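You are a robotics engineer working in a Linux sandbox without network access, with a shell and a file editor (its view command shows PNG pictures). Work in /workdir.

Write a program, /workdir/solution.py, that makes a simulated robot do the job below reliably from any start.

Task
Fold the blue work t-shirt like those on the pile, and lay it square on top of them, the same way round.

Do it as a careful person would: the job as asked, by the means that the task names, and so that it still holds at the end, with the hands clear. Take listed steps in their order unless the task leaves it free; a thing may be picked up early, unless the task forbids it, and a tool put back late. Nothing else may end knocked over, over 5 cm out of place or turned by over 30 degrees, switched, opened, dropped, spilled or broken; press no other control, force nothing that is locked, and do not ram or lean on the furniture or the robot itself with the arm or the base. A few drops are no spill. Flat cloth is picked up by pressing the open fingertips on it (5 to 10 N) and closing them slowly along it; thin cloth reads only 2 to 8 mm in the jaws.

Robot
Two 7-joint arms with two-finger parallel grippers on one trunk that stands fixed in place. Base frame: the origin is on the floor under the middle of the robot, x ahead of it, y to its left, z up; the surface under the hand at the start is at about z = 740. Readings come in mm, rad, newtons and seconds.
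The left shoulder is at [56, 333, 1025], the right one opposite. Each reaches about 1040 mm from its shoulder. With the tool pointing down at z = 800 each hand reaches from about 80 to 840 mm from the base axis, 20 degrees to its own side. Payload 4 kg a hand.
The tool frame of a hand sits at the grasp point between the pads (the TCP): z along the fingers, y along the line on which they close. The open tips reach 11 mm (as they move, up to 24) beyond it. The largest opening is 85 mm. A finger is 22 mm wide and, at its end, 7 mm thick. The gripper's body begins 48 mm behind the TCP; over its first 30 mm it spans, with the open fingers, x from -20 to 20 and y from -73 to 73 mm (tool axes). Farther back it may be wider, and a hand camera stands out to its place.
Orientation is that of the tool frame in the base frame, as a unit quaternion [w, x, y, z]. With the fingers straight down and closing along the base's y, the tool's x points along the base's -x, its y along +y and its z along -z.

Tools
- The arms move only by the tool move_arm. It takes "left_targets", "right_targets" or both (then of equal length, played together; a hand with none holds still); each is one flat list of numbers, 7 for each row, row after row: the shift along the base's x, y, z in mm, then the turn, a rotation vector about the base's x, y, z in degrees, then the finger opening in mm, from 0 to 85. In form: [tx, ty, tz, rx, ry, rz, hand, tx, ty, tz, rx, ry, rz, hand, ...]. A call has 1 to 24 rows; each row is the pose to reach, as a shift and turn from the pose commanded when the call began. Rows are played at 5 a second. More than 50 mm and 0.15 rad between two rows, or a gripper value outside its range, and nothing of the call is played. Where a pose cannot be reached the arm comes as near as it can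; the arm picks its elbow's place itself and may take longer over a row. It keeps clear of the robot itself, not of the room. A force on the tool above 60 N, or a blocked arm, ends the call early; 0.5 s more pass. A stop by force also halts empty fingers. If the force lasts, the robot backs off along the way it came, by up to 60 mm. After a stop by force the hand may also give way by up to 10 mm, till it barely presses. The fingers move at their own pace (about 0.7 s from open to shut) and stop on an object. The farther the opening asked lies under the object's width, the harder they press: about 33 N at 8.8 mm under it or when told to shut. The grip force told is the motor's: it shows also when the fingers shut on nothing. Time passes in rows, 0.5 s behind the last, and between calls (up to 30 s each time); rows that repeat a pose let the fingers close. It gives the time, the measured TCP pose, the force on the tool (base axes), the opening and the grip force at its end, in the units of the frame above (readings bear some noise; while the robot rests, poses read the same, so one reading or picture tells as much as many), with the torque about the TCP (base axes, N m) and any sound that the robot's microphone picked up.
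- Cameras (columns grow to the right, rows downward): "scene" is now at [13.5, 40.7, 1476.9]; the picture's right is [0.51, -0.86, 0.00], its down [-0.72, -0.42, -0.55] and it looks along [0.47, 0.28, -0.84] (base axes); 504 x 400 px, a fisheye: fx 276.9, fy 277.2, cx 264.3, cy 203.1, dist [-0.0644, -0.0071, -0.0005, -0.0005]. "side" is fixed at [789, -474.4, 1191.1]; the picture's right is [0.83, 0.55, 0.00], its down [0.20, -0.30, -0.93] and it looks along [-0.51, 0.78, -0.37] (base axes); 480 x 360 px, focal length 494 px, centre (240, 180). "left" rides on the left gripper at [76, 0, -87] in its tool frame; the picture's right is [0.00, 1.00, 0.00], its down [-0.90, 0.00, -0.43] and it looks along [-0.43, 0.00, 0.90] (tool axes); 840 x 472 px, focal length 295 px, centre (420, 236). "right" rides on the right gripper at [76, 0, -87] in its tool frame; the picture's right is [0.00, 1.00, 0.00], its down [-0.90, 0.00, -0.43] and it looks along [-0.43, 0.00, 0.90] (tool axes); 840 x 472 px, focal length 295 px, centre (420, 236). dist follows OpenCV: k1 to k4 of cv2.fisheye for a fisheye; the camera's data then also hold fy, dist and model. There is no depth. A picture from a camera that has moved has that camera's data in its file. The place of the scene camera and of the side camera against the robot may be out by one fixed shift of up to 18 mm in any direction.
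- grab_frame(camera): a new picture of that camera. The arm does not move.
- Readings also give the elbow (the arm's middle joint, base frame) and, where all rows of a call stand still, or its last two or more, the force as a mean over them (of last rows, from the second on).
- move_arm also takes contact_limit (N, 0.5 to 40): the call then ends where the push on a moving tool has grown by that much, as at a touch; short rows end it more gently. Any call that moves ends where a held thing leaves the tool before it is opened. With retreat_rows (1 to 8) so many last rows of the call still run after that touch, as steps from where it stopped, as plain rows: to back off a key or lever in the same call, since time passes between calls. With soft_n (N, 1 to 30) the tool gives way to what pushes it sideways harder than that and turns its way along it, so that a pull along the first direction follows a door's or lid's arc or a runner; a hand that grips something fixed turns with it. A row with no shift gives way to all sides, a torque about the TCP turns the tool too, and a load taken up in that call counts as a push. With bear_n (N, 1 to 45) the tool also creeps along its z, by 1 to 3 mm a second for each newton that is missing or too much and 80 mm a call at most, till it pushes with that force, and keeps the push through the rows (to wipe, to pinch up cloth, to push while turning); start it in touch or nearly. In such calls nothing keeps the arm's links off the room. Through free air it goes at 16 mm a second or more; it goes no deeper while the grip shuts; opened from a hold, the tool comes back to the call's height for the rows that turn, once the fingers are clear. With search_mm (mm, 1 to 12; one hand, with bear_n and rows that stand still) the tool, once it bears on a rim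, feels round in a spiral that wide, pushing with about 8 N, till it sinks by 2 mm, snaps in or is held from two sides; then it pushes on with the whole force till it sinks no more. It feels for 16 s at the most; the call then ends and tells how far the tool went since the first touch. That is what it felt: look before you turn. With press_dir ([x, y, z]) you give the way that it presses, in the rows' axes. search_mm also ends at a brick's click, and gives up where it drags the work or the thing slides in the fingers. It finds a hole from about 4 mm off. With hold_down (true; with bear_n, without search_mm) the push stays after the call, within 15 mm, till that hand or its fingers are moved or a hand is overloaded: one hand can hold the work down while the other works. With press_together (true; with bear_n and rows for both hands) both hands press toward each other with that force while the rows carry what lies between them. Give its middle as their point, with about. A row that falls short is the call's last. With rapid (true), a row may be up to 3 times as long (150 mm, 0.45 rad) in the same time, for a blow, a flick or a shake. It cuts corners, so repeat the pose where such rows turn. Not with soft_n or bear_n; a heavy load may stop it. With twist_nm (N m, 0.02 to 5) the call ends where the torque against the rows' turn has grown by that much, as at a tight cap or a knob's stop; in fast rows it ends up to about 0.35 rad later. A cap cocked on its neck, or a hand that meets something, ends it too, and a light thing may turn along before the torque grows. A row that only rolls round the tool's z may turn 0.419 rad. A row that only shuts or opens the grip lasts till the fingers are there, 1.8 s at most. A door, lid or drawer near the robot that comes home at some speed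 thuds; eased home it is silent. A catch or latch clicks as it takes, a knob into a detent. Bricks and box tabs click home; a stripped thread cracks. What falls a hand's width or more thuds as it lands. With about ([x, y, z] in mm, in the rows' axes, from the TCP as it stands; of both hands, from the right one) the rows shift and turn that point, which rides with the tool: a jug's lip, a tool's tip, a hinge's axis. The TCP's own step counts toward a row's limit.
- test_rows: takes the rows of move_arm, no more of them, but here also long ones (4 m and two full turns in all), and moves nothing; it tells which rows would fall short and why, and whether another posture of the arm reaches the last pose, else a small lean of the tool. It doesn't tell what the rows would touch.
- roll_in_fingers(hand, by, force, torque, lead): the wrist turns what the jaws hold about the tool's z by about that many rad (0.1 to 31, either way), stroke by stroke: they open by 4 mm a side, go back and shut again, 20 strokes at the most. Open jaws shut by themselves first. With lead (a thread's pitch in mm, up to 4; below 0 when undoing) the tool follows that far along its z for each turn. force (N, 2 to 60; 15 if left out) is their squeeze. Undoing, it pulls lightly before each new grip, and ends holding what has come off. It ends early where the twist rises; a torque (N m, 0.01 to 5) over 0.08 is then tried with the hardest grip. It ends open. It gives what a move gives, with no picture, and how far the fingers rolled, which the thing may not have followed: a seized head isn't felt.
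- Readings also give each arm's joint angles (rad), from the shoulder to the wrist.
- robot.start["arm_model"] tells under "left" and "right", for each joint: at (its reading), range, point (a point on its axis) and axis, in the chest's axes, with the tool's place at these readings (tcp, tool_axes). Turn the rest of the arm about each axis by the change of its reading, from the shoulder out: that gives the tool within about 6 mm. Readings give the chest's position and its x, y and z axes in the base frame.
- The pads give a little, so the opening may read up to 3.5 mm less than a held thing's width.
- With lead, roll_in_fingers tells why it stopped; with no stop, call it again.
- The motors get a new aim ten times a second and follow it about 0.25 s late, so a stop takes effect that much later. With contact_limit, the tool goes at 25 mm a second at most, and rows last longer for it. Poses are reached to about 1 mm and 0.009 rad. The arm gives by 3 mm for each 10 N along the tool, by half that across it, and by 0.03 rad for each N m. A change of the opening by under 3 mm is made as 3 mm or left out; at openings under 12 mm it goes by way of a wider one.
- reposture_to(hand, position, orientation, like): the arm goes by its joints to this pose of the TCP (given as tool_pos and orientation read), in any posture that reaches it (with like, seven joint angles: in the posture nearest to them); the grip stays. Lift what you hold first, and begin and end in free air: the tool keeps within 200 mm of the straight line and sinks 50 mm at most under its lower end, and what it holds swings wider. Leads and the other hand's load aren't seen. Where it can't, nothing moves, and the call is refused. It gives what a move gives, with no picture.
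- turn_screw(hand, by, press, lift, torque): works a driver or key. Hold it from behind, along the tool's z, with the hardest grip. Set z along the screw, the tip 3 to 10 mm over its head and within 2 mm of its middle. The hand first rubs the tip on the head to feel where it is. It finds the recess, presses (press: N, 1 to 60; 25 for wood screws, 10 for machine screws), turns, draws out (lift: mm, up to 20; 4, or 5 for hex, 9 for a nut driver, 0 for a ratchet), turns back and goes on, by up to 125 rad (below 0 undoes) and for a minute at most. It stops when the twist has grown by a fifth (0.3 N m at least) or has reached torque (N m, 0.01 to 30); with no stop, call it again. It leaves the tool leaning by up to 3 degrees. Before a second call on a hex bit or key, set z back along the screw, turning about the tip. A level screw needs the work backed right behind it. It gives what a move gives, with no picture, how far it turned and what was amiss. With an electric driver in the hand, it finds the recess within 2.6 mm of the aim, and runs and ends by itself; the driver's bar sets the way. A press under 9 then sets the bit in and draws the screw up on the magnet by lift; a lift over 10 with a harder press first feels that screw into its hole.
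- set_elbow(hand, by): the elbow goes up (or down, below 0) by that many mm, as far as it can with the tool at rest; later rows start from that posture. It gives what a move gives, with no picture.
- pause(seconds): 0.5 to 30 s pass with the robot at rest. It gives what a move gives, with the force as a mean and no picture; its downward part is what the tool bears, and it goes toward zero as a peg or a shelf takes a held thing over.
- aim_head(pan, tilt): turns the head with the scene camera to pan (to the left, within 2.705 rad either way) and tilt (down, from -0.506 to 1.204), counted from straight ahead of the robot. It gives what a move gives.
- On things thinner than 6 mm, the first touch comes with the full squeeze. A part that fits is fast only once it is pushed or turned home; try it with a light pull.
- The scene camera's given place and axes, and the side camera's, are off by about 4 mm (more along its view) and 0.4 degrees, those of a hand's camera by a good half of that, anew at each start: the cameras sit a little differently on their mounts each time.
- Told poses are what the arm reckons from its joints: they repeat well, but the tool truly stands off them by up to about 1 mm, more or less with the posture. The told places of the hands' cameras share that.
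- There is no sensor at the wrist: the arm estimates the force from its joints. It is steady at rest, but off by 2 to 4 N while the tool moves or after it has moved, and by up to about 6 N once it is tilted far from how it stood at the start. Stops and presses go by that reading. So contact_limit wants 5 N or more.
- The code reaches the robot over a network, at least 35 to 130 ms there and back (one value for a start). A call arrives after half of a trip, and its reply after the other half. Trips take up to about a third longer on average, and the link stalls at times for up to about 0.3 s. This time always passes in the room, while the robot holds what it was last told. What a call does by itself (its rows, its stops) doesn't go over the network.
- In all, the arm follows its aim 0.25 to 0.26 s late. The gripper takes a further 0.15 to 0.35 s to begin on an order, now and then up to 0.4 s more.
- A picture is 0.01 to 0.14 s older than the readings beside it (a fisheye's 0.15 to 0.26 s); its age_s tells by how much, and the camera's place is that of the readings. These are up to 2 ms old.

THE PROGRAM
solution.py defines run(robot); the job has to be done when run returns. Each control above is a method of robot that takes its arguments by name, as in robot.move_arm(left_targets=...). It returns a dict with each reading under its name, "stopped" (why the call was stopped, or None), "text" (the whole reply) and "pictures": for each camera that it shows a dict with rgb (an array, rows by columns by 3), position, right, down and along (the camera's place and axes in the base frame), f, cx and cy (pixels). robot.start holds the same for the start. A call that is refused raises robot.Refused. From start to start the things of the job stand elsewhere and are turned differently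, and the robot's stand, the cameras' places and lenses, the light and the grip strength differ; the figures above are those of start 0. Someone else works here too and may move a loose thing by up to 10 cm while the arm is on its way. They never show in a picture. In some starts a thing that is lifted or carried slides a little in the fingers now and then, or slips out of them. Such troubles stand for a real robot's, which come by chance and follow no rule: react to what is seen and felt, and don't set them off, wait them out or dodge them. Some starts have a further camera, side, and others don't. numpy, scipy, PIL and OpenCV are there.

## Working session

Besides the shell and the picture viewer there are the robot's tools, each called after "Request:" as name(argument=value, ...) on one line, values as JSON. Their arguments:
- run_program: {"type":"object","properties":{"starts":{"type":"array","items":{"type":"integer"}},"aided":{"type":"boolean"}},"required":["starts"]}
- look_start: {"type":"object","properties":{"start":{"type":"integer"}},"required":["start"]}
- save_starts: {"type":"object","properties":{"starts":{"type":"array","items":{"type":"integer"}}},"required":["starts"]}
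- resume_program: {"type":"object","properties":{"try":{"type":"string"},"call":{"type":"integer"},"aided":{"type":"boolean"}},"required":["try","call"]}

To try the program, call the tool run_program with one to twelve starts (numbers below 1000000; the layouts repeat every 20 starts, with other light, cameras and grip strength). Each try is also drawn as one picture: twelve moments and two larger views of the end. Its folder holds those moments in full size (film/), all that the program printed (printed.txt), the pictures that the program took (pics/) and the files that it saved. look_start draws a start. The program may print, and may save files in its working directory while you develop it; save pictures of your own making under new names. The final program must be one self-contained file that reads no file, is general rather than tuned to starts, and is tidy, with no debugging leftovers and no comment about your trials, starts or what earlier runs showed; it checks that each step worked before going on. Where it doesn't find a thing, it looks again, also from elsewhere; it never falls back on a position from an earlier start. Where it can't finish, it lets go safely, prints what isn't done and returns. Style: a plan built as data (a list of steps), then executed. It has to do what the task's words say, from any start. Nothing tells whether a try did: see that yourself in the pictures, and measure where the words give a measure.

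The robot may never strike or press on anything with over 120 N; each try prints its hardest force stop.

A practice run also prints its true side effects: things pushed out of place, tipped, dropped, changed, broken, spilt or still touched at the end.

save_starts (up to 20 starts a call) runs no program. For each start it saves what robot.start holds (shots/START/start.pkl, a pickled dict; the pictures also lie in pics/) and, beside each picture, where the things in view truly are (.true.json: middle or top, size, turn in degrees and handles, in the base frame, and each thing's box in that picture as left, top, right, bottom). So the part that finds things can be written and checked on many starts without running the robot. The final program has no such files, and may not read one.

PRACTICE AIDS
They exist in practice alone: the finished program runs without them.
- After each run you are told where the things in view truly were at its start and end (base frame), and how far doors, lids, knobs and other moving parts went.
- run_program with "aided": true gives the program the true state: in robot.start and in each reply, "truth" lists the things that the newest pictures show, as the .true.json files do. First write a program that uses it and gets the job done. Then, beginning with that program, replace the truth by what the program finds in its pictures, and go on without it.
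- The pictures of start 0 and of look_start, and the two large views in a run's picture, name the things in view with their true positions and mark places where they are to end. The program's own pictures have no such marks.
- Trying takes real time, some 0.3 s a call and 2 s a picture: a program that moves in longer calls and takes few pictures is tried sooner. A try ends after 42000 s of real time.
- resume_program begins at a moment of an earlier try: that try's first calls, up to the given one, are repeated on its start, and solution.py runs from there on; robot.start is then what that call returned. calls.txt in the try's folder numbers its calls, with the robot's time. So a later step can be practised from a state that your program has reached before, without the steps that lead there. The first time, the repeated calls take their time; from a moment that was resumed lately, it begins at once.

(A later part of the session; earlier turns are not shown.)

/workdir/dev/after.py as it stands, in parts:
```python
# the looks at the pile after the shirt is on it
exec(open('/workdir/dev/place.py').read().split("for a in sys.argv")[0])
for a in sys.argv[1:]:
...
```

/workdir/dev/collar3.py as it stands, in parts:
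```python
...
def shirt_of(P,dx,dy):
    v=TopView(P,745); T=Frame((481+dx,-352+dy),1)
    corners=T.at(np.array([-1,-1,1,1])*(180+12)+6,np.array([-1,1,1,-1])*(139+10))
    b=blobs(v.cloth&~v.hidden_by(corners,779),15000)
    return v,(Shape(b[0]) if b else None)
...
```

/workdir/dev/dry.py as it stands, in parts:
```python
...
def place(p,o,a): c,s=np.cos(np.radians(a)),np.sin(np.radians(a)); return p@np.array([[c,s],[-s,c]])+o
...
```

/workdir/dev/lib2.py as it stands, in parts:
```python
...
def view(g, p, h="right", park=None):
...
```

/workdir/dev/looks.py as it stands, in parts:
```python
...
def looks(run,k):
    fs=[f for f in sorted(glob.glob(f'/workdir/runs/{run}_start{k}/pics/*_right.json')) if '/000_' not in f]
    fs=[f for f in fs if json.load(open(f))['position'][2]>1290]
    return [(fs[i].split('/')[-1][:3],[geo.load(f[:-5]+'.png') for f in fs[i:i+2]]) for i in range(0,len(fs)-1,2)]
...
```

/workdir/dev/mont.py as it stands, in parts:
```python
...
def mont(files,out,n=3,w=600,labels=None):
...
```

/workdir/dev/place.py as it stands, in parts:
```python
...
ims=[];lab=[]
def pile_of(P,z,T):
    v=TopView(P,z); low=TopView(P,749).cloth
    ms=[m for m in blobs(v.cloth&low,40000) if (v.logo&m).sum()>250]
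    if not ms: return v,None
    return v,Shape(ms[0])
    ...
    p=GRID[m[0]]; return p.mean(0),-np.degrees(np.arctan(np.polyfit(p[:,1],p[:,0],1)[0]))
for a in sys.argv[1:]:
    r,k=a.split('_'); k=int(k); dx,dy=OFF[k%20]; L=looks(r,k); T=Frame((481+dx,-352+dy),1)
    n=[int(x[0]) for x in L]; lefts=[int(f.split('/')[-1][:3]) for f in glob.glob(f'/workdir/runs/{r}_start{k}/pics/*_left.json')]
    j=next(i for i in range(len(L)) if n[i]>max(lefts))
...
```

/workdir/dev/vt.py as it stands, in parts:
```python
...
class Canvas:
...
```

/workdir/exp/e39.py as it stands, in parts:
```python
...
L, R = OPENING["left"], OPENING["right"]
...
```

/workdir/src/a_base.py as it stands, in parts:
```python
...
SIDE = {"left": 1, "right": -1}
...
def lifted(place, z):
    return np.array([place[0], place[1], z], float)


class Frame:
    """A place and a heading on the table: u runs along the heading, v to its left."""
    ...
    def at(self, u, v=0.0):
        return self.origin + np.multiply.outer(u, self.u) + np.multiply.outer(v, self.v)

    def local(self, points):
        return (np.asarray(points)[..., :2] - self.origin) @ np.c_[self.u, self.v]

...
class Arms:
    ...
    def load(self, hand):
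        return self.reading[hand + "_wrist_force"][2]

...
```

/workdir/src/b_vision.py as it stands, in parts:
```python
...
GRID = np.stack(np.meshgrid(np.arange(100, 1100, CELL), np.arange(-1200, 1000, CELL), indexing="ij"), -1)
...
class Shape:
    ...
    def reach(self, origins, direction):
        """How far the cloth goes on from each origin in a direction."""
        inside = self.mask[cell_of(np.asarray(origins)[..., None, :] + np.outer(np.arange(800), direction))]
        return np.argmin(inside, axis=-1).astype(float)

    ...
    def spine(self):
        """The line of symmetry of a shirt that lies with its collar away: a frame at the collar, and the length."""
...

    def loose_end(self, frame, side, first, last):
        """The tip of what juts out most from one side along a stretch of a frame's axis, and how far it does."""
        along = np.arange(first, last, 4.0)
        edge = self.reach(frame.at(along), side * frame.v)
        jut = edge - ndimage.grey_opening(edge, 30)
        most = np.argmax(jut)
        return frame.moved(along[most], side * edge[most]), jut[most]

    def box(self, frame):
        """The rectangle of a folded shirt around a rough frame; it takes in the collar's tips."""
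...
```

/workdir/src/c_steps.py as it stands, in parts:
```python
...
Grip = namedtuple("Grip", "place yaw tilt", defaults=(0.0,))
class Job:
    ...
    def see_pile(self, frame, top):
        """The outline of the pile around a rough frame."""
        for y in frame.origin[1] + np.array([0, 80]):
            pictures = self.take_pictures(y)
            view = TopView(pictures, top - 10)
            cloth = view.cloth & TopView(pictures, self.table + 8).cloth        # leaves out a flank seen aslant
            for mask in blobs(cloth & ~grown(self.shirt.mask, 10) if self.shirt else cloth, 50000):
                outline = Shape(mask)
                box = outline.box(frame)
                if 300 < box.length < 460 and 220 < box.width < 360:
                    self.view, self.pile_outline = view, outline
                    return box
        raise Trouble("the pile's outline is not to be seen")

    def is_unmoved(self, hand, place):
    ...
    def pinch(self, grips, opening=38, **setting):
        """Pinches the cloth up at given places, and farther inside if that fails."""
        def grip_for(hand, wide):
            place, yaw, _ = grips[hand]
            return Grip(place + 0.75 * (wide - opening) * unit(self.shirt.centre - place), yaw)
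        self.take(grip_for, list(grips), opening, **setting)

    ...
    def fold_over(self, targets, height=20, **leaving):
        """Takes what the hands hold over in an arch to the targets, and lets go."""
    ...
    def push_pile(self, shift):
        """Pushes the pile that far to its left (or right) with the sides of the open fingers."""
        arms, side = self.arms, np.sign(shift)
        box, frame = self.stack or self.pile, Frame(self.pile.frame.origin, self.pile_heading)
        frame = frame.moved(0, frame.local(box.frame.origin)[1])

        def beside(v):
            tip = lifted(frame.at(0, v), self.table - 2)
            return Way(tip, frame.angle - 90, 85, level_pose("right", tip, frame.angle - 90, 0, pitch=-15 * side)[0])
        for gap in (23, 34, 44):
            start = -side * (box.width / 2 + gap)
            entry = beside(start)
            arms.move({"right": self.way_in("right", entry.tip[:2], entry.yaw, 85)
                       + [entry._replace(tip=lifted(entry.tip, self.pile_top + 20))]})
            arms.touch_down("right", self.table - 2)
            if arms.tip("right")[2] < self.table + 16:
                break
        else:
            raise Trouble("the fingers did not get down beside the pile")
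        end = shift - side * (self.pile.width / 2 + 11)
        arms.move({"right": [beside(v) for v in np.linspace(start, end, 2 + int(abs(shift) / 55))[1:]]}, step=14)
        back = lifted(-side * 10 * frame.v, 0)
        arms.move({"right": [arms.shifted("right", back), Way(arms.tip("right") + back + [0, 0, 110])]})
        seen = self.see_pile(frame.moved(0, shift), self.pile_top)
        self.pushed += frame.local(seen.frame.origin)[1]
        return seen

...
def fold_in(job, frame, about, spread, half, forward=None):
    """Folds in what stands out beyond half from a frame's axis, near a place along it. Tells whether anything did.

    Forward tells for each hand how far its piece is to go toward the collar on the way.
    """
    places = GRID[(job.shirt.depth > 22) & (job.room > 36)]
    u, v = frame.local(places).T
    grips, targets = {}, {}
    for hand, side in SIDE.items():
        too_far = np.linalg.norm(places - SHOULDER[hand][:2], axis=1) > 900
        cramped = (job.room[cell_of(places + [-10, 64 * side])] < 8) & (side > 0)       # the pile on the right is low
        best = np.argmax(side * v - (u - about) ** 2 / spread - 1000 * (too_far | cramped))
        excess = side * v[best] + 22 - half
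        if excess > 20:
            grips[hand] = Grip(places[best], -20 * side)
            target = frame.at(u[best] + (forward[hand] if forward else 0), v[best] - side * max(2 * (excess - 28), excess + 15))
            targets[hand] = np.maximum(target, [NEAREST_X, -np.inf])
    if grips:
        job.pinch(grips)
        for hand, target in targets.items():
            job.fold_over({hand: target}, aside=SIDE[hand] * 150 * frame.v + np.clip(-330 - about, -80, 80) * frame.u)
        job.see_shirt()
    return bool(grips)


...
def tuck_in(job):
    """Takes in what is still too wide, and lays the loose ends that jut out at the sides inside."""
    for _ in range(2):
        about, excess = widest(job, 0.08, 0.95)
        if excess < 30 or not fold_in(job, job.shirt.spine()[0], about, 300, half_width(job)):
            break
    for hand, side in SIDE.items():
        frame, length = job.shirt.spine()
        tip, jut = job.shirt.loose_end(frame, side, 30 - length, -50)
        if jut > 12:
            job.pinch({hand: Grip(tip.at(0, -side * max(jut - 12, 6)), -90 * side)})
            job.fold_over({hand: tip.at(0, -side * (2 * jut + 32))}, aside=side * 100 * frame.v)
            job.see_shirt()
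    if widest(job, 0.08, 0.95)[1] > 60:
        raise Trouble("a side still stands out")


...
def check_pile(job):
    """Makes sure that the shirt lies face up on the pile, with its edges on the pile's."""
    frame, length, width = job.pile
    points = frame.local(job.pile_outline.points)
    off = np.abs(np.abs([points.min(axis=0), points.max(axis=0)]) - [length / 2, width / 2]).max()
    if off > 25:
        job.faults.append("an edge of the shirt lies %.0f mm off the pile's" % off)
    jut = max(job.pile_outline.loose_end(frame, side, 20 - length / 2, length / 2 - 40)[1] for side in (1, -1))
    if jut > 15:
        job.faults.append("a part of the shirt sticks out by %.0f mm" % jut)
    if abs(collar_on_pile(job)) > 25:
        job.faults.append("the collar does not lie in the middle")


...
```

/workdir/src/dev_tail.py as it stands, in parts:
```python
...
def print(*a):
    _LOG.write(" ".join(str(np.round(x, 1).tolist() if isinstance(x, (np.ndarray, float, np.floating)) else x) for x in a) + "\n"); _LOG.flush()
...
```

View /workdir/v/m.png

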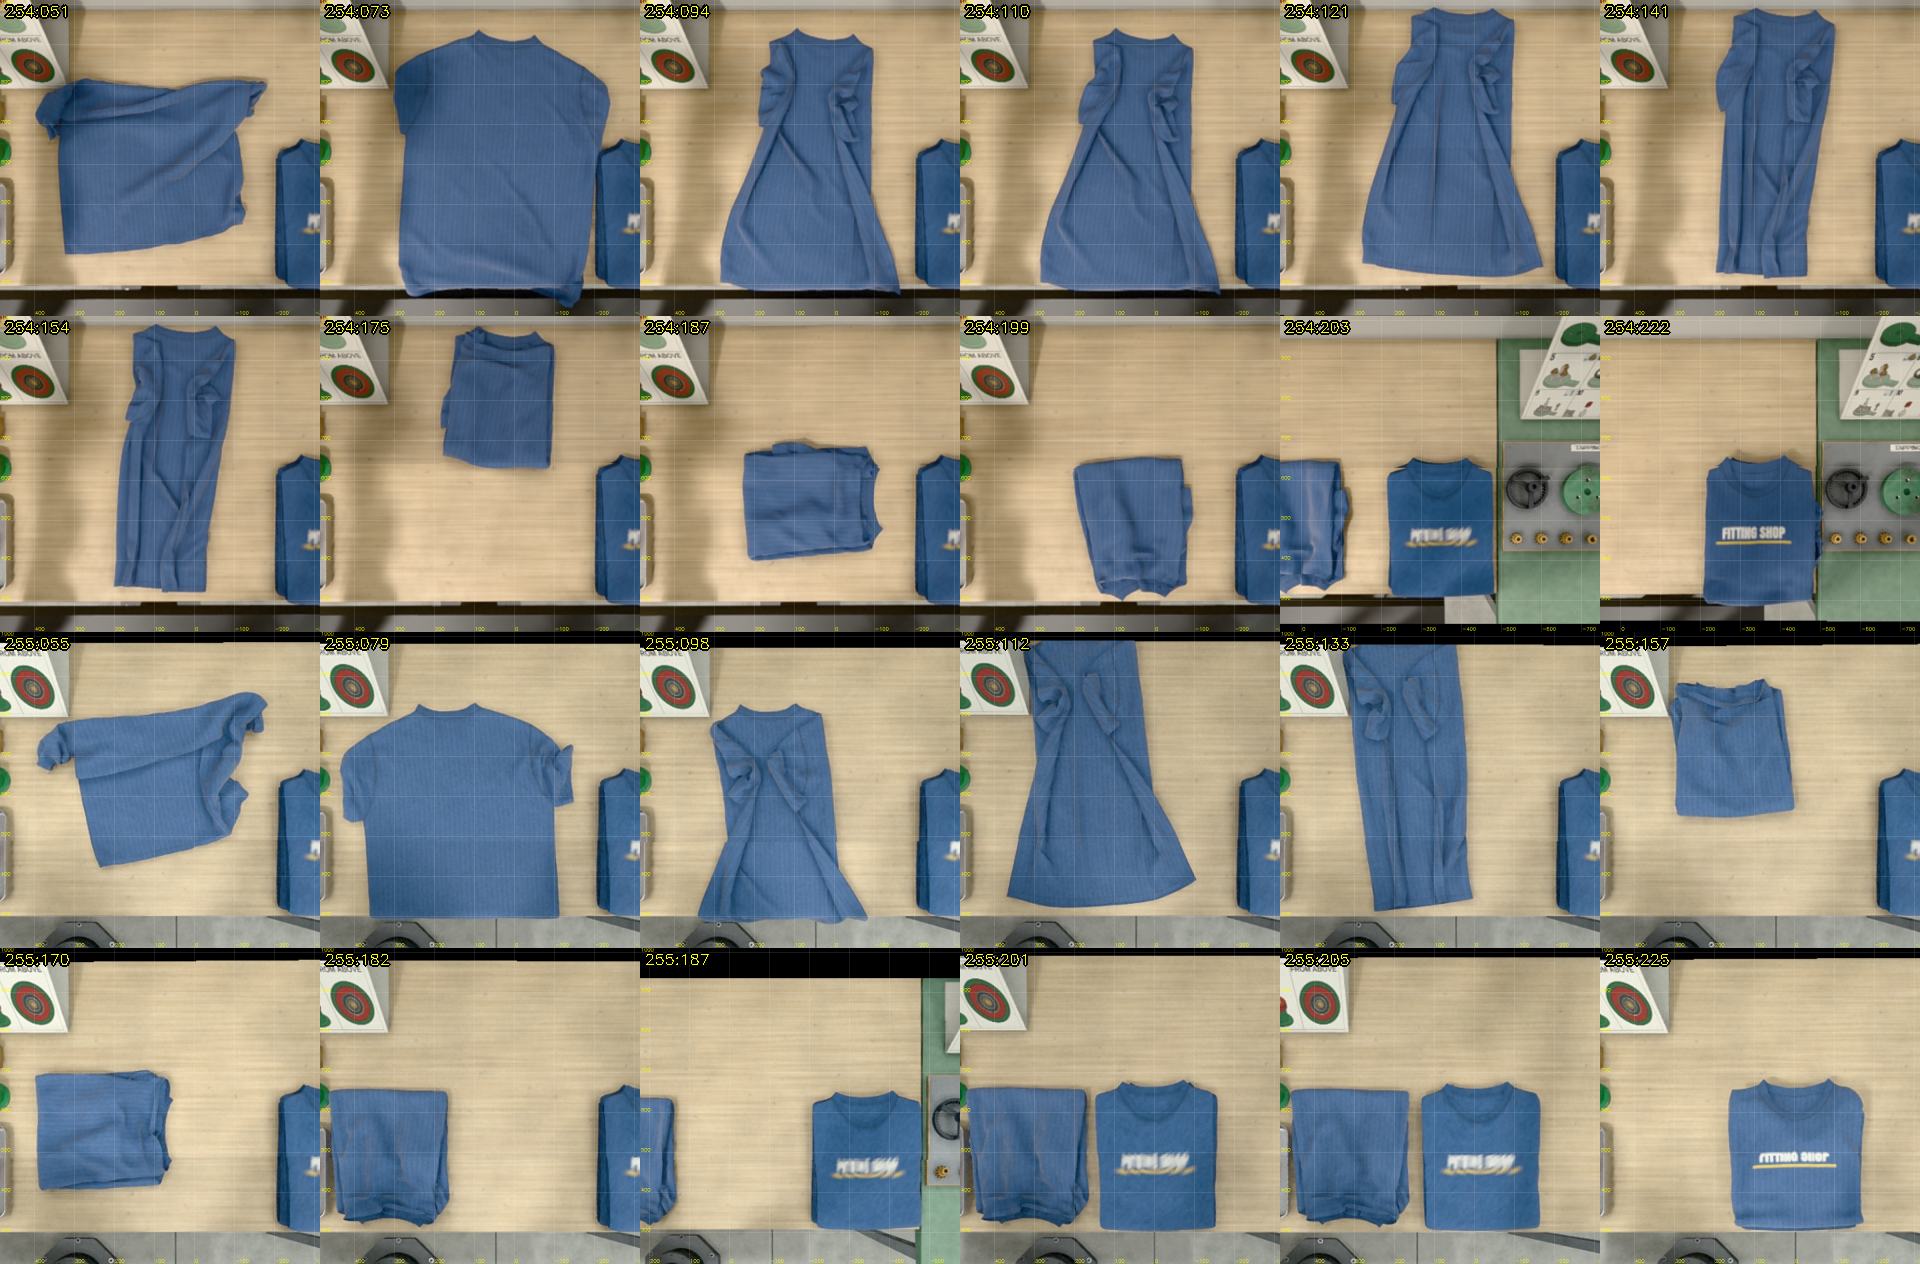

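```bash
cd /workdir; cat dev/packs.py; sed -n 1,40p dev/collar3.py; cat > dev/wid.py <<'E'
exec(open('/workdir/dev/place.py').read().split("for a in sys.argv")[0])
from multiprocessing import Pool
def one(a):
  try:
    r,k=a.split('_'); k=int(k); dx,dy=OFF[k%20]; L=looks(r,k); T=Frame((481+dx,-352+dy),1)
    v0,s0=pile_of(L[1][1],768,T); b=s0.box(Frame(GRID[v0.logo&s0.mask].mean(0),0))
    return f'{a} survey pile {b.length:.0f}x{b.width:.0f} eye y {L[1][1][0]["position"][1]-b.frame.origin[1]:+.0f}'
  except Exception as e: return a+' '+repr(e)
with Pool(8) as p:
    for o in p.imap(one,sys.argv[1:]): print(o,flush=True)
E
K="240 251 257 248 243 249 259 255 246 245 254 253"; A=$(for k in $K; do echo -n "056_$k "; done); python3 dev/wid.py $A 052_235 047_195; python3 dev/packs.py $A
```

```text
# the folded pack at each look after the half fold
exec(open('/workdir/dev/collar3.py').read().split("if __name__=='__main__':\n  ims")[0])
from multiprocessing import Pool
def one(a):
    r,k=a.split('_'); k=int(k); dx,dy=OFF[k%20]; L=looks(r,k); out=a; S=[]
    for i in range(5,len(L)):
        try: v,s=shirt_of(L[i][1],dx,dy)
        except Exception: break
        S.append(s)
        if s.area<112000 and len(S)>2: break
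    f,l=S[-2].spine(); out+=f' strip {l:.0f} collar x {f.origin[0]-dx:.0f} calls {int(L[i][0])-int(L[i-1][0])}'
    for j,h in ((i,f.angle),(i+1,-90),(i+2,-180)):
        v,s=shirt_of(L[j][1],dx,dy); b=s.box(Frame(s.centre,h))
        out+=f' | {b.length:.0f}x{b.width:.0f} a {b.frame.angle-h:+.1f}'
        if j==i: out+=f' top {b.frame.at(b.length/2)[0]-dx:.0f}'
    out+=f' collar off {s.collar_offset(b.frame.moved(b.length/2)):+.0f}'
    F=b.frame; al=np.arange(-100,101,10.)
    out+=' slopes l/r/back '+' '.join('%+.1f'%np.degrees(np.median(e[10:]-e[:-10])/100) for e in (s.reach(F.at(al),F.v),-s.reach(F.at(al),-F.v),s.reach(F.at(0,al),-F.u)))
    return out
with Pool(8) as p:
    for o in p.imap(one,sys.argv[1:]): print(o,flush=True)
# usage: collar3.py RUN_k ... : fold edges after fold_sleeves in the frame they were planned in
exec(open('/workdir/dev/looks.py').read().split("if __name__")[0])
def collar(shirt,frame,d=18,cs=(-50,51),ws=(56,72)):
    v=np.arange(-170,171,2.0)
    h=shirt.reach(frame.at(-130,v),frame.u)
    def at(c): return np.interp(c,v,h)
    C,W=np.meshgrid(np.arange(*cs,2.0),np.arange(*ws,2.0))
    sc=sum(np.minimum(2*at(C+s*W)-at(C+s*(W-d))-at(C+s*(W+d)),35)-1000*(at(C+s*(W+d+8))<60) for s in (1,-1))
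    i=np.unravel_index(np.argmax(sc),sc.shape)
    c,w=C[i],W[i]
    return c,w,sc[i],[frame.at(-130+at(c+s*w),c+s*w) for s in (1,-1)]
def shirt_of(P,dx,dy):
    v=TopView(P,745); T=Frame((481+dx,-352+dy),1)
    corners=T.at(np.array([-1,-1,1,1])*(180+12)+6,np.array([-1,1,1,-1])*(139+10))
    b=blobs(v.cloth&~v.hidden_by(corners,779),15000)
    return v,(Shape(b[0]) if b else None)
if __name__=='__main__':
  ims=[];lab=[]
  for a in sys.argv[1:]:
    r,k=a.split('_'); k=int(k); dx,dy=OFF[k%20]; L=looks(r,k)
    for i in range(4,8):
        v,s=shirt_of(L[i][1],dx,dy); f,ln=s.spine()
        if ln>500 and s.area>380*ln: break
    v2,s2=shirt_of(L[i+1][1],dx,dy)
    c,w,sc,tips=collar(s,f); c2,w2,sc2,tips2=collar(s2,f)
    before=[np.round(s.across(f,u,20)) for u in (-160,-220)]
    e=[np.round(s2.across(f,u,20)) for u in (-70,-120,-180,-240)]
    print(a,f'c {c:.0f} (w{w:.0f} s{sc:.0f}) -> {c2:.0f} (w{w2:.0f} s{sc2:.0f}) | before',*before,'| edges',*e,f'| collar off middle {c2-(e[0][0]-e[0][1])/2:.0f}',flush=True)
    cv=Canvas(v2.rgb,520+dx,1010+dx,-300+dy,380+dy,1.0,0.7); cv.line([f.at(0),f.at(-ln)]); cv.mask(s.mask)
    for sd in (1,-1): cv.line([f.at(0,sd*130),f.at(-ln,sd*130)])
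    for t in tips: cv.dot(t,(0,255,0))
    for t in tips2: cv.dot(t)
    ims.append(cv.im); lab.append(a)
  mont(ims,'/workdir/v/m.png',4,480,lab)
056_240 survey pile 356x272 eye y -3
056_251 survey pile 358x274 eye y -2
056_257 survey pile 361x275 eye y -3
056_248 survey pile 358x274 eye y -5
056_243 survey pile 356x274 eye y -5
056_249 survey pile 362x276 eye y -5
056_259 survey pile 360x278 eye y +70
056_255 survey pile 358x286 eye y +173
056_246 survey pile 362x276 eye y +75
056_245 survey pile 361x274 eye y -5
056_254 survey pile 360x273 eye y -0
056_253 survey pile 360x276 eye y -4
052_235 survey pile 355x285 eye y +175
047_195 survey pile 360x286 eye y +171
056_240 strip 671 collar x 998 calls 20 | 339x251 a +4.2 top 899 | 343x257 a +0.8 | 350x254 a +2.9 collar off -2 slopes l/r/back +1.7 -2.9 +0.6
056_251 strip 683 collar x 1006 calls 22 | 336x258 a +1.1 top 898 | 339x266 a +2.9 | 349x260 a +3.1 collar off +4 slopes l/r/back +1.1 -0.6 -0.6
056_257 strip 676 collar x 1007 calls 18 | 340x256 a +1.0 top 899 | 344x261 a +1.7 | 348x257 a +1.9 collar off -4 slopes l/r/back -1.1 -1.7 +2.3
056_248 strip 670 collar x 1004 calls 19 | 332x253 a +0.4 top 901 | 334x255 a +1.9 | 338x251 a +3.1 collar off -48 slopes l/r/back -2.3 +0.6 +1.1
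056_243 strip 679 collar x 1004 calls 20 | 338x257 a +3.6 top 901 | 344x260 a +2.3 | 348x257 a +1.1 collar off -50 slopes l/r/back +2.3 -1.1 -1.1
056_249 strip 684 collar x 1001 calls 21 | 342x252 a +2.3 top 984 | 345x253 a +2.9 | 345x252 a +1.3 collar off +6 slopes l/r/back -2.9 +1.7 +1.1
056_259 strip 683 collar x 993 calls 21 | 338x251 a -0.2 top 978 | 344x256 a +0.8 | 342x253 a +2.5 collar off -46 slopes l/r/back +1.1 +1.7 -2.3
056_255 strip 664 collar x 987 calls 24 | 340x282 a +1.0 top 890 | 339x286 a +1.9 | 343x287 a +1.3 collar off +0 slopes l/r/back -0.6 +4.0 -3.4
056_246 strip 682 collar x 997 calls 23 | 342x255 a +1.1 top 934 | 346x263 a +1.1 | 352x253 a +2.7 collar off -2 slopes l/r/back -3.4 +5.2 -1.7
056_245 strip 677 collar x 985 calls 20 | 343x259 a +2.9 top 973 | 336x262 a +2.7 | 343x259 a +1.3 collar off +12 slopes l/r/back +1.1 +0.0 -1.1
056_254 strip 668 collar x 992 calls 21 | 340x259 a +1.1 top 976 | 342x266 a +1.0 | 345x259 a +3.4 collar off +30 slopes l/r/back -11.5 +10.3 +1.1
056_253 strip 693 collar x 1001 calls 19 | 345x270 a +3.8 top 887 | 344x270 a +1.7 | 349x269 a +2.9 collar off +6 slopes l/r/back +0.6 +1.7 -2.9
```

```bash
cd /workdir; python3 - <<'E'
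import json,glob
for k in range(20):
    seen={}
    for f in glob.glob(f'shots/{k}/**/*.true.json',recursive=True):
        d=json.load(open(f)); d=d if isinstance(d,list) else d.get('things',d)
        for t in d:
            if 'shirt' in t['name']: seen[(t['name'],round(t.get('centre',t.get('middle',[0,0,0]))[2]))]=(t.get('size'),t.get('yaw'))
    print(k,seen)
E
C=4 W=450 python3 dev/place.py 056_255 052_235 047_195 056_259 056_246 052_226 052_227 052_238
```

```text
0 {('blue work t-shirt', 777): (None, None), ('folded blue t-shirt', 769): ([286.0, 372.0, 20.0], -89.0), ('folded blue t-shirt', 749): ([286.0, 372.0, 20.0], -91.0)}
1 {('blue work t-shirt', 777): (None, None)}
2 {('blue work t-shirt', 777): (None, None), ('folded blue t-shirt', 769): ([286.0, 372.0, 20.0], -89.0), ('folded blue t-shirt', 749): ([286.0, 372.0, 20.0], -91.0)}
3 {('blue work t-shirt', 777): (None, None), ('folded blue t-shirt', 769): ([286.0, 372.0, 20.0], -89.0), ('folded blue t-shirt', 749): ([286.0, 372.0, 20.0], -91.0)}
4 {('blue work t-shirt', 777): (None, None), ('folded blue t-shirt', 769): ([286.0, 372.0, 20.0], -89.0), ('folded blue t-shirt', 749): ([286.0, 372.0, 20.0], -91.0)}
5 {('blue work t-shirt', 777): (None, None), ('folded blue t-shirt', 769): ([286.0, 372.0, 20.0], -89.0), ('folded blue t-shirt', 749): ([286.0, 372.0, 20.0], -91.0)}
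6 {('blue work t-shirt', 777): (None, None), ('folded blue t-shirt', 769): ([286.0, 372.0, 20.0], -89.0), ('folded blue t-shirt', 749): ([286.0, 372.0, 20.0], -91.0)}
7 {('blue work t-shirt', 777): (None, None), ('folded blue t-shirt', 769): ([286.0, 372.0, 20.0], -89.0), ('folded blue t-shirt', 749): ([286.0, 372.0, 20.0], -91.0)}
8 {('blue work t-shirt', 777): (None, None), ('folded blue t-shirt', 769): ([286.0, 372.0, 20.0], -89.0), ('folded blue t-shirt', 749): ([286.0, 372.0, 20.0], -91.0)}
9 {('blue work t-shirt', 777): (None, None), ('folded blue t-shirt', 769): ([286.0, 372.0, 20.0], -89.0), ('folded blue t-shirt', 749): ([286.0, 372.0, 20.0], -91.0)}
10 {('blue work t-shirt', 777): (None, None), ('folded blue t-shirt', 769): ([286.0, 372.0, 20.0], -89.0), ('folded blue t-shirt', 749): ([286.0, 372.0, 20.0], -91.0)}
11 {('blue work t-shirt', 777): (None, None), ('folded blue t-shirt', 769): ([286.0, 372.0, 20.0], -89.0), ('folded blue t-shirt', 749): ([286.0, 372.0, 20.0], -91.0)}
12 {('blue work t-shirt', 777): (None, None)}
13 {('blue work t-shirt', 777): (None, None), ('folded blue t-shirt', 769): ([286.0, 372.0, 20.0], -89.0), ('folded blue t-shirt', 749): ([286.0, 372.0, 20.0], -91.0)}
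14 {('blue work t-shirt', 777): (None, None), ('folded blue t-shirt', 769): ([286.0, 372.0, 20.0], -89.0), ('folded blue t-shirt', 749): ([286.0, 372.0, 20.0], -91.0)}
15 {('blue work t-shirt', 777): (None, None), ('folded blue t-shirt', 769): ([286.0, 372.0, 20.0], -89.0), ('folded blue t-shirt', 749): ([286.0, 372.0, 20.0], -91.0)}
16 {('blue work t-shirt', 777): (None, None), ('folded blue t-shirt', 769): ([286.0, 372.0, 20.0], -89.0), ('folded blue t-shirt', 749): ([286.0, 372.0, 20.0], -91.0)}
17 {('blue work t-shirt', 777): (None, None), ('folded blue t-shirt', 769): ([286.0, 372.0, 20.0], -89.0), ('folded blue t-shirt', 749): ([286.0, 372.0, 20.0], -91.0)}
18 {('blue work t-shirt', 777): (None, None), ('folded blue t-shirt', 769): ([286.0, 372.0, 20.0], -89.0), ('folded blue t-shirt', 749): ([286.0, 372.0, 20.0], -91.0)}
19 {('blue work t-shirt', 777): (None, None), ('folded blue t-shirt', 769): ([286.0, 372.0, 20.0], -89.0), ('folded blue t-shirt', 749): ([286.0, 372.0, 20.0], -91.0)}
056_255 pile 361x283 +1.0 end 353x301 | beyond: far -6 near -2 left +11 right +9 | near edge r/l -2/-3 | bar [  9. -27.] +0.2 
052_235 pile 353x281 +0.0 end 355x297 | beyond: far +4 near -2 left +10 right +14 | near edge r/l -3/+1 | bar [  5. -37.] +0.2 
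047_195 pile 356x280 +0.6 end 353x295 | beyond: far +1 near -2 left +16 right +16 | near edge r/l -4/-2 | bar [  6. -23.] -0.5 lean 25/1 w 7.6/8.1
056_259 pile 358x274 +2.7 end 359x267 | beyond: far -2 near +2 left +7 right +4 | near edge r/l +0/+5 | bar [-3.  2.] -0.0 
056_246 pile 359x271 +3.2 end 362x268 | beyond: far +3 near +6 left -3 right -2 | near edge r/l +2/+5 | bar [ 6. -7.] +2.2 
052_226 pile 355x272 +3.1 end 360x293 | beyond: far +6 near -2 left +12 right +10 | near edge r/l -3/-1 | bar [ 6. -8.] -6.2 
052_227 pile 357x272 +1.5 end 371x282 | beyond: far +7 near +8 left +11 right -4 | near edge r/l +4/+10 | bar [9. 5.] -0.5 
052_238 pile 357x272 +1.1 end 363x271 | beyond: far +9 near -5 left -2 right +6 | near edge r/l -6/-6 | bar [ 15. -10.] -2.1 
```

View /workdir/runs/056_start255/film.png

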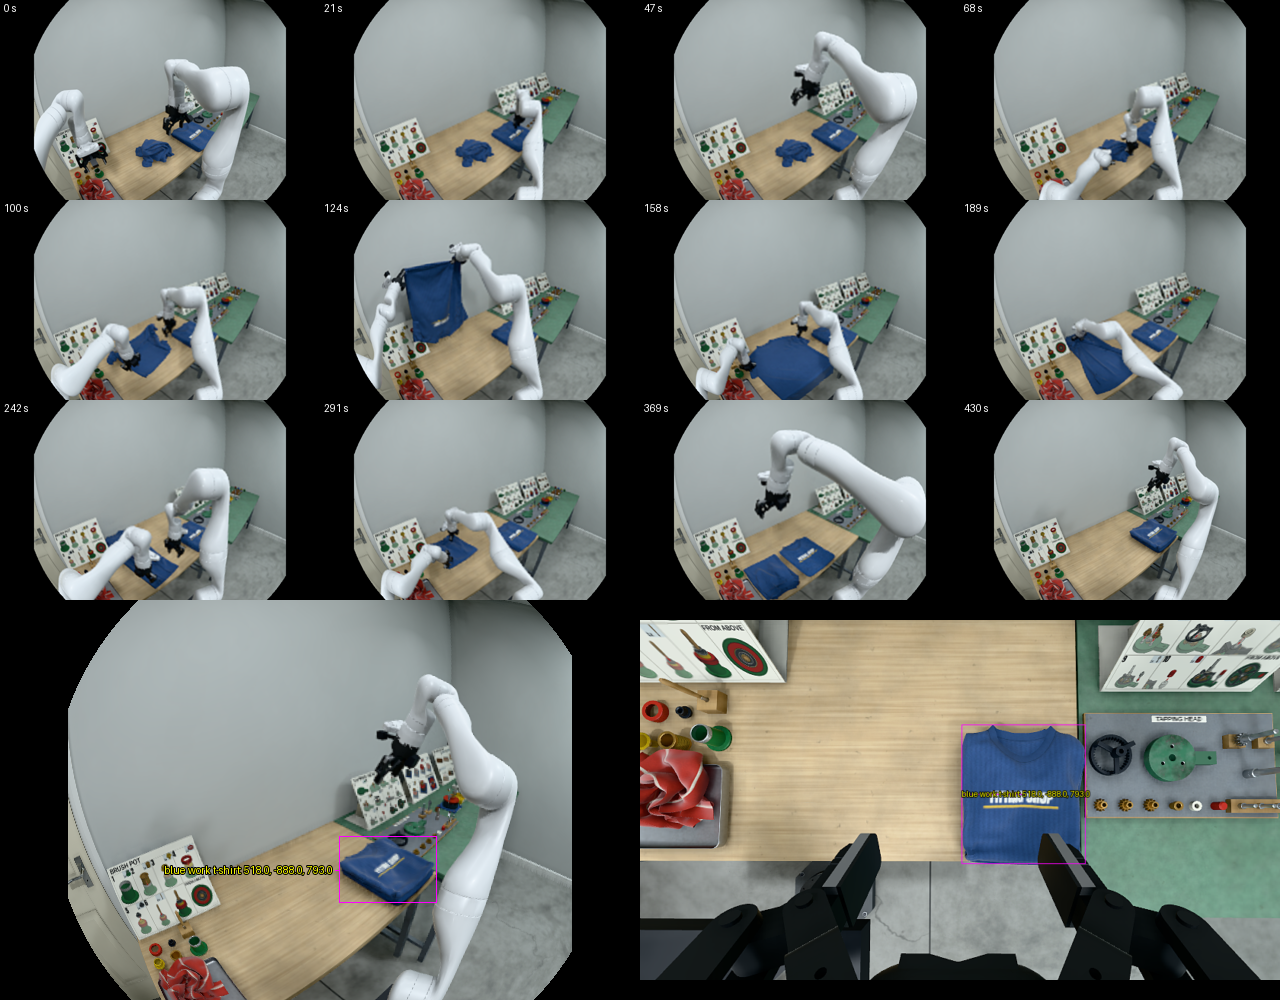

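```bash
cd /workdir; cat > dev/juts.py <<'E'
# what juts out: on the strip before the half fold, and on the pile
exec(open('/workdir/dev/place.py').read().split("for a in sys.argv")[0])
from multiprocessing import Pool
def jut(s,frame,side,first,last,win):
    along=np.arange(first,last,4.0); edge=s.reach(frame.at(along),side*frame.v); j=edge-ndimage.grey_opening(edge,win); i=np.argmax(j)
    return f'{j[i]:2.0f}@{along[i]:4.0f}'
def one(a):
  try:
    r,k=a.split('_'); k=int(k); dx,dy=OFF[k%20]; L=looks(r,k); S=[]; T=Frame((481+dx,-352+dy),1)
    for i in range(5,len(L)):
        v,s=shirt_of(L[i][1],dx,dy); S.append(s)
        if s.area<112000 and len(S)>2: break
    s=S[-2]; f,l=s.spine()
    out=a+' strip '+' | '.join(' '.join(jut(s,f,sd,30-l,-50,w) for sd in (1,-1)) for w in (30,45))
    n=[int(x[0]) for x in L]; lefts=[int(f.split('/')[-1][:3]) for f in glob.glob(f'/workdir/runs/{r}_start{k}/pics/*_left.json')]
    j=next(i for i in range(len(L)) if n[i]>max(lefts))
    i=min((j-1,j-2),key=lambda i:abs(L[i][1][0]['position'][1]-L[j][1][0]['position'][1]))
    v0,s0=pile_of(L[i][1],769,T); v1,s1=pile_of(L[j][1],789,T); F,l,w=s0.box(Frame(GRID[v0.logo&s0.mask].mean(0),0))
    return out+'   pile '+' | '.join(' '.join(jut(s1,F,sd,20-l/2,l/2-40,w) for sd in (1,-1)) for w in (30,45))
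  except Exception as e: return a+' '+repr(e)
with Pool(8) as p:
    for o in p.imap(one,sys.argv[1:]): print(o,flush=True)
E
python3 dev/juts.py $(ls -d runs/056_* runs/052_* runs/048_* | sed 's/runs\///; s/start//')
```

```text
048_201 strip  5@ -58  5@-658 | 10@ -58  5@-658   pile  3@  98  7@ 102 |  3@  98 13@ 102
048_203 strip  3@-278  5@ -94 |  4@-278  6@-650   pile  5@-102  9@  46 |  5@-102 13@  46
048_205 strip  4@-169  4@-449 |  7@-169  5@-449   pile  8@  83  4@  71 | 10@  83  6@  71
048_206 strip  6@-133  2@-441 |  6@-133  4@-261   pile 11@-158 12@ 130 | 11@-158 12@ 130
048_208 strip  4@ -69  6@-653 | 10@ -69 13@-653   pile  4@  73  6@  53 |  5@  73  7@  53
048_209 strip  6@ -60  3@-300 |  8@ -60  4@-300   pile  5@  27  6@-161 |  7@  27  6@-161
048_210 strip  6@-654  6@-654 |  6@-654  7@-654   pile  3@-134  4@ 110 |  5@ 102  6@ 110
048_212 strip  3@ -94  8@-658 |  5@ -94 11@-658   pile  5@-154  3@ 110 |  5@-154  9@ 110
048_213 strip  4@-292  3@-492 |  4@-292  5@-492   pile  4@-138  8@  90 |  6@  58  8@  90
048_216 strip  8@ -52  8@-632 | 12@ -52  8@-632   pile  3@  59 12@  83 |  5@-161 14@  83
048_217 strip  4@-630  7@-642 |  4@-630  7@-642   pile  5@  88  2@-160 |  5@  88  3@-160
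048_218 strip  6@ -80  4@-624 | 10@ -80  4@-624   pile  3@ 104  8@-144 |  3@ 104  8@-144
052_220 strip  5@ -71 13@-639 |  7@ -71 25@-639   pile  4@-146  3@-146 |  4@-146  5@-146
052_222 strip  4@-499  6@-643 |  4@-499  8@-643   pile  4@  90  6@ 106 |  4@  90 10@ 106
052_224 strip  9@ -58  4@-574 | 13@ -58  5@-254   pile  5@-161  4@ -13 |  8@  35  5@ 123
052_225 strip  8@ -64  5@-496 | 10@ -64  5@-496   pile  7@  18  5@  30 | 10@  18  6@  30
052_226 strip  4@-653  2@-617 |  4@-653  4@ -93   pile  7@-158  4@  14 | 12@  54  4@  14
052_227 strip  3@-149  6@-653 |  4@-149  6@-653   pile  6@-158  2@ -42 |  6@-158  2@ -42
052_229 strip  4@-532  3@-364 |  5@-532  4@-364   pile  3@-140 10@  64 |  5@  88 17@  64
052_231 strip  5@-130  3@-658 |  6@-130  4@-298   pile  3@  38  3@ 126 |  6@  38  3@ 126
052_234 strip  5@ -76  6@-448 |  9@ -76  7@-268   pile  4@-161  6@  75 |  5@  19  6@  75
052_235 strip  6@ -59 12@-627 |  9@ -59 13@-627   pile  4@  44  2@-156 | 10@  44  6@  88
052_238 strip  8@ -55  5@-247 | 11@ -55  8@-247   pile  4@  42  6@  90 |  6@  42  7@  90
052_239 strip  5@ -98  7@-634 |  5@ -98  7@-634   pile  7@  84  5@-156 |  9@  84  6@-156
056_240 strip  5@ -65  4@-637 |  7@ -65  4@-637   pile  4@-145  5@ 119 |  5@-145  9@ 119
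056_243 strip  4@ -65  5@-649 |  5@ -65  7@-649   pile  4@-146  7@ 102 |  4@-146  9@ 102
056_245 strip  8@ -55  3@-487 |  9@ -55  4@-387   pile  7@  56  7@ 128 | 13@  56 13@ 128
056_246 strip  3@-304  3@-652 |  3@-592  5@-228   pile  4@  20  5@ -88 |  7@  20  6@ -88
056_248 strip  2@-356  8@-640 |  2@-356  8@-640   pile  3@ 106  8@  98 |  3@ 106  8@  98
056_249 strip 10@ -58  3@-546 | 14@ -58  4@-346   pile  4@-138  7@ 110 |  4@-138  9@ 110
056_251 strip  8@ -57 11@-653 |  9@ -57 18@-653   pile  2@ -58  8@ 102 |  4@ -58  8@ 102
056_253 strip  4@-291  5@-663 |  4@-291  5@-663   pile  4@  24  3@-152 |  8@  24  3@-152
056_254 strip 15@-250  7@-638 | 15@-250 11@-638   pile  5@-160 13@ -44 |  9@-160 22@ -44
056_255 strip  8@ -54  5@-634 | 10@ -54  5@-634   pile  4@  48  9@  88 |  6@  48 12@  88
056_257 strip  4@-638  5@-646 |  4@-638  5@-646   pile  3@ 105  9@  53 |  3@ 105 14@  53
056_259 strip  4@ -53  3@-605 |  5@ -53  3@-605   pile 12@ 101  5@ 125 | 14@ 101  8@ 125
```

```bash
cd /workdir; python3 - <<'E'
def sub(path, old, new):
    s=open(path).read()
    assert s.count(old)==1,(path,old,s.count(old))
    open(path,'w').write(s.replace(old,new))
B,C='src/b_vision.py','src/c_steps.py'
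sub(B,'''    def loose_end(self, frame, side, first, last):
        """The tip of what juts out most from one side along a stretch of a frame's axis, and how far it does."""
        along = np.arange(first, last, 4.0)
        edge = self.reach(frame.at(along), side * frame.v)
        jut = edge - ndimage.grey_opening(edge, 30)
''','''    def loose_end(self, frame, side, first, last, longest=120):
        """The tip of what juts out most from one side along a stretch of a frame's axis, and how far it does."""
        along = np.arange(first, last, 4.0)
        edge = self.reach(frame.at(along), side * frame.v)
        jut = edge - ndimage.grey_opening(edge, longest // 4)
''')
sub(C,'''    for hand, side in SIDE.items():
        frame, length = job.shirt.spine()
        tip, jut = job.shirt.loose_end(frame, side, 30 - length, -50)
''','''    for hand, side in list(SIDE.items()) * 3:
        frame, length = job.shirt.spine()
        tip, jut = job.shirt.loose_end(frame, side, 30 - length, -50)
''')
sub(C,'''    jut = max(job.pile_outline.loose_end(frame, side, 20 - length / 2, length / 2 - 40)[1] for side in (1, -1))
''','''    jut = max(job.pile_outline.loose_end(frame, side, 20 - length / 2, length / 2 - 40, longest=180)[1] for side in (1, -1))
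''')
sub(C,'''                    self.view, self.pile_outline = view, outline
                    return box
''','''                    self.view, self.pile_outline = view, outline
                    _, aside, above = view.eyes[0] - lifted(box.frame.origin, top)      # from aside it looks wider
                    return box._replace(width=box.width - abs(aside) / above * (top - self.table))
''')
sub(C,'for gap in (23, 34, 44):','for gap in (25, 35, 45):')
E
cat src/a_base.py src/b_vision.py src/c_steps.py > solution.py; timeout 500 python3 dev/dry.py 5 18 15 0 2>&1 | grep -i "^done\|not done\|trouble\|Error\|layout" ; cat > dev/tk.py <<'E'
exec(open('/workdir/dev/place.py').read().split("for a in sys.argv")[0])
L=looks('056',254); ims=[];lab=[]
for n,P in [x[:2] for x in L]:
    if int(n) in (110,141,154):
        v,s=shirt_of(P,-100,-100); f,l=s.spine(); tip,j=s.loose_end(f,1,30-l,-50)
        c=Canvas(v.rgb,520,920,-200,220,1.5,0.7); c.dot(tip.at(0,-max(j-12,6))); c.dot(tip.at(0,-(2*j+32)),(0,255,0)); ims.append(c.im); lab.append(f'{n} jut {j:.0f}')
mont(ims,'/workdir/v/m.png',3,560,lab)
E
python3 dev/tk.py
```

```text
layout 5
done
done
layout 18
done
done
layout 15
done
done
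layout 0
done
done
```

View /workdir/v/m.png

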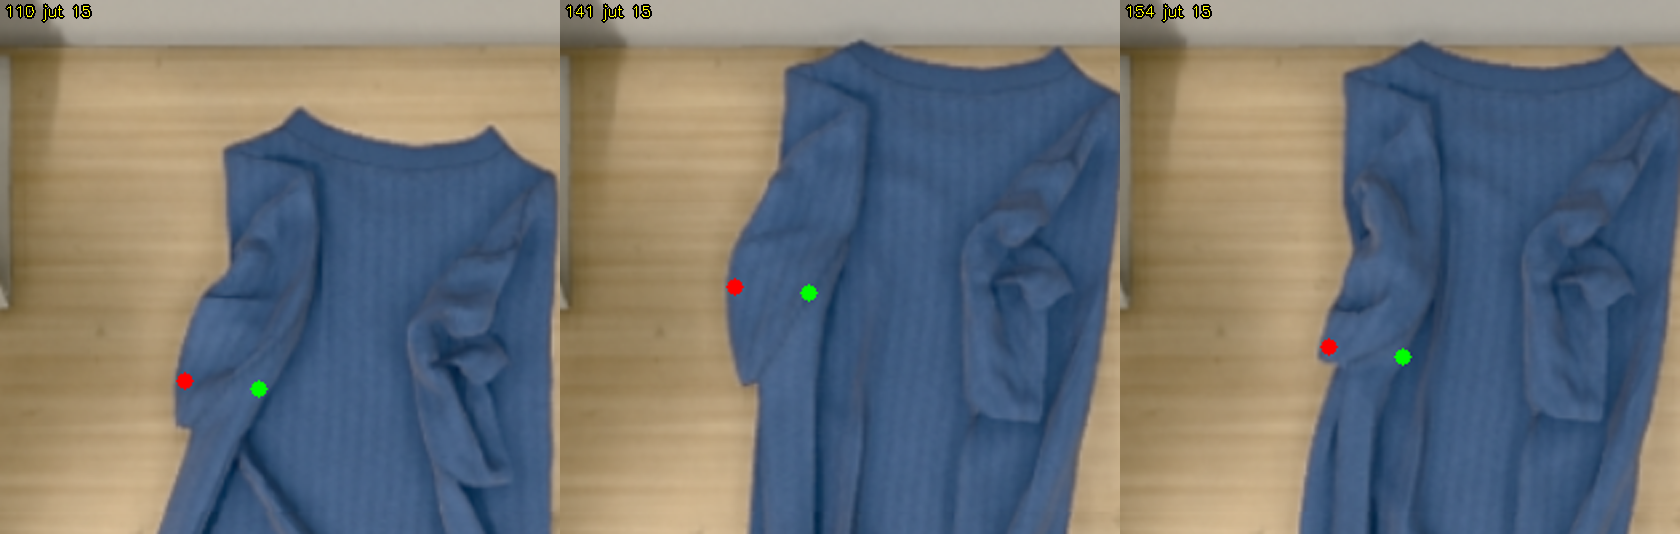

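```bash
cd /workdir; python3 - <<'E'
def sub(path, old, new):
    s=open(path).read()
    assert s.count(old)==1,(path,old,s.count(old))
    open(path,'w').write(s.replace(old,new))
C='src/c_steps.py'
sub(C,'''        if jut > 12:
            job.pinch({hand: Grip(tip.at(0, -side * max(jut - 12, 6)), -90 * side)})
            job.fold_over({hand: tip.at(0, -side * (2 * jut + 32))}, aside=side * 100 * frame.v)
''','''        if jut > 12:
            is_sleeve = -320 < frame.local(tip.origin)[0] < -110        # it has to go over its seam, or it falls back
            travel = 2 * jut + (100 if is_sleeve else 32)
            job.pinch({hand: Grip(tip.at(0, -side * max(jut - 12, 6)), -90 * side)})
            job.fold_over({hand: tip.at(0, -side * travel)}, aside=side * (travel + 40) * frame.v)
''')
E
cat src/a_base.py src/b_vision.py src/c_steps.py > solution.py; python3 -m pyflakes solution.py; timeout 500 python3 dev/dry.py 14 2>&1 | grep -i "^done\|not done\|trouble\|Error\|layout"; sed -n '/^def tuck_in/,/^def fold_in_half/p' solution.py; cp solution.py old/solution_057.py; for f in a_base b_vision c_steps; do cp src/$f.py old/${f}_057.py; done
```

```text
layout 14
done
done
def tuck_in(job):
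    """Takes in what is still too wide, and lays the loose ends that jut out at the sides inside."""
    for _ in range(2):
        about, excess = widest(job, 0.08, 0.95)
        if excess < 30 or not fold_in(job, job.shirt.spine()[0], about, 300, half_width(job)):
            break
    for hand, side in list(SIDE.items()) * 3:
        frame, length = job.shirt.spine()
        tip, jut = job.shirt.loose_end(frame, side, 30 - length, -50)
        if jut > 12:
            is_sleeve = -320 < frame.local(tip.origin)[0] < -110        # it has to go over its seam, or it falls back
            travel = 2 * jut + (100 if is_sleeve else 32)
            job.pinch({hand: Grip(tip.at(0, -side * max(jut - 12, 6)), -90 * side)})
            job.fold_over({hand: tip.at(0, -side * travel)}, aside=side * (travel + 40) * frame.v)
            job.see_shirt()
    if widest(job, 0.08, 0.95)[1] > 60:
        raise Trouble("a side still stands out")


def fold_in_half(job):
python3.13: No module named pyflakes
```

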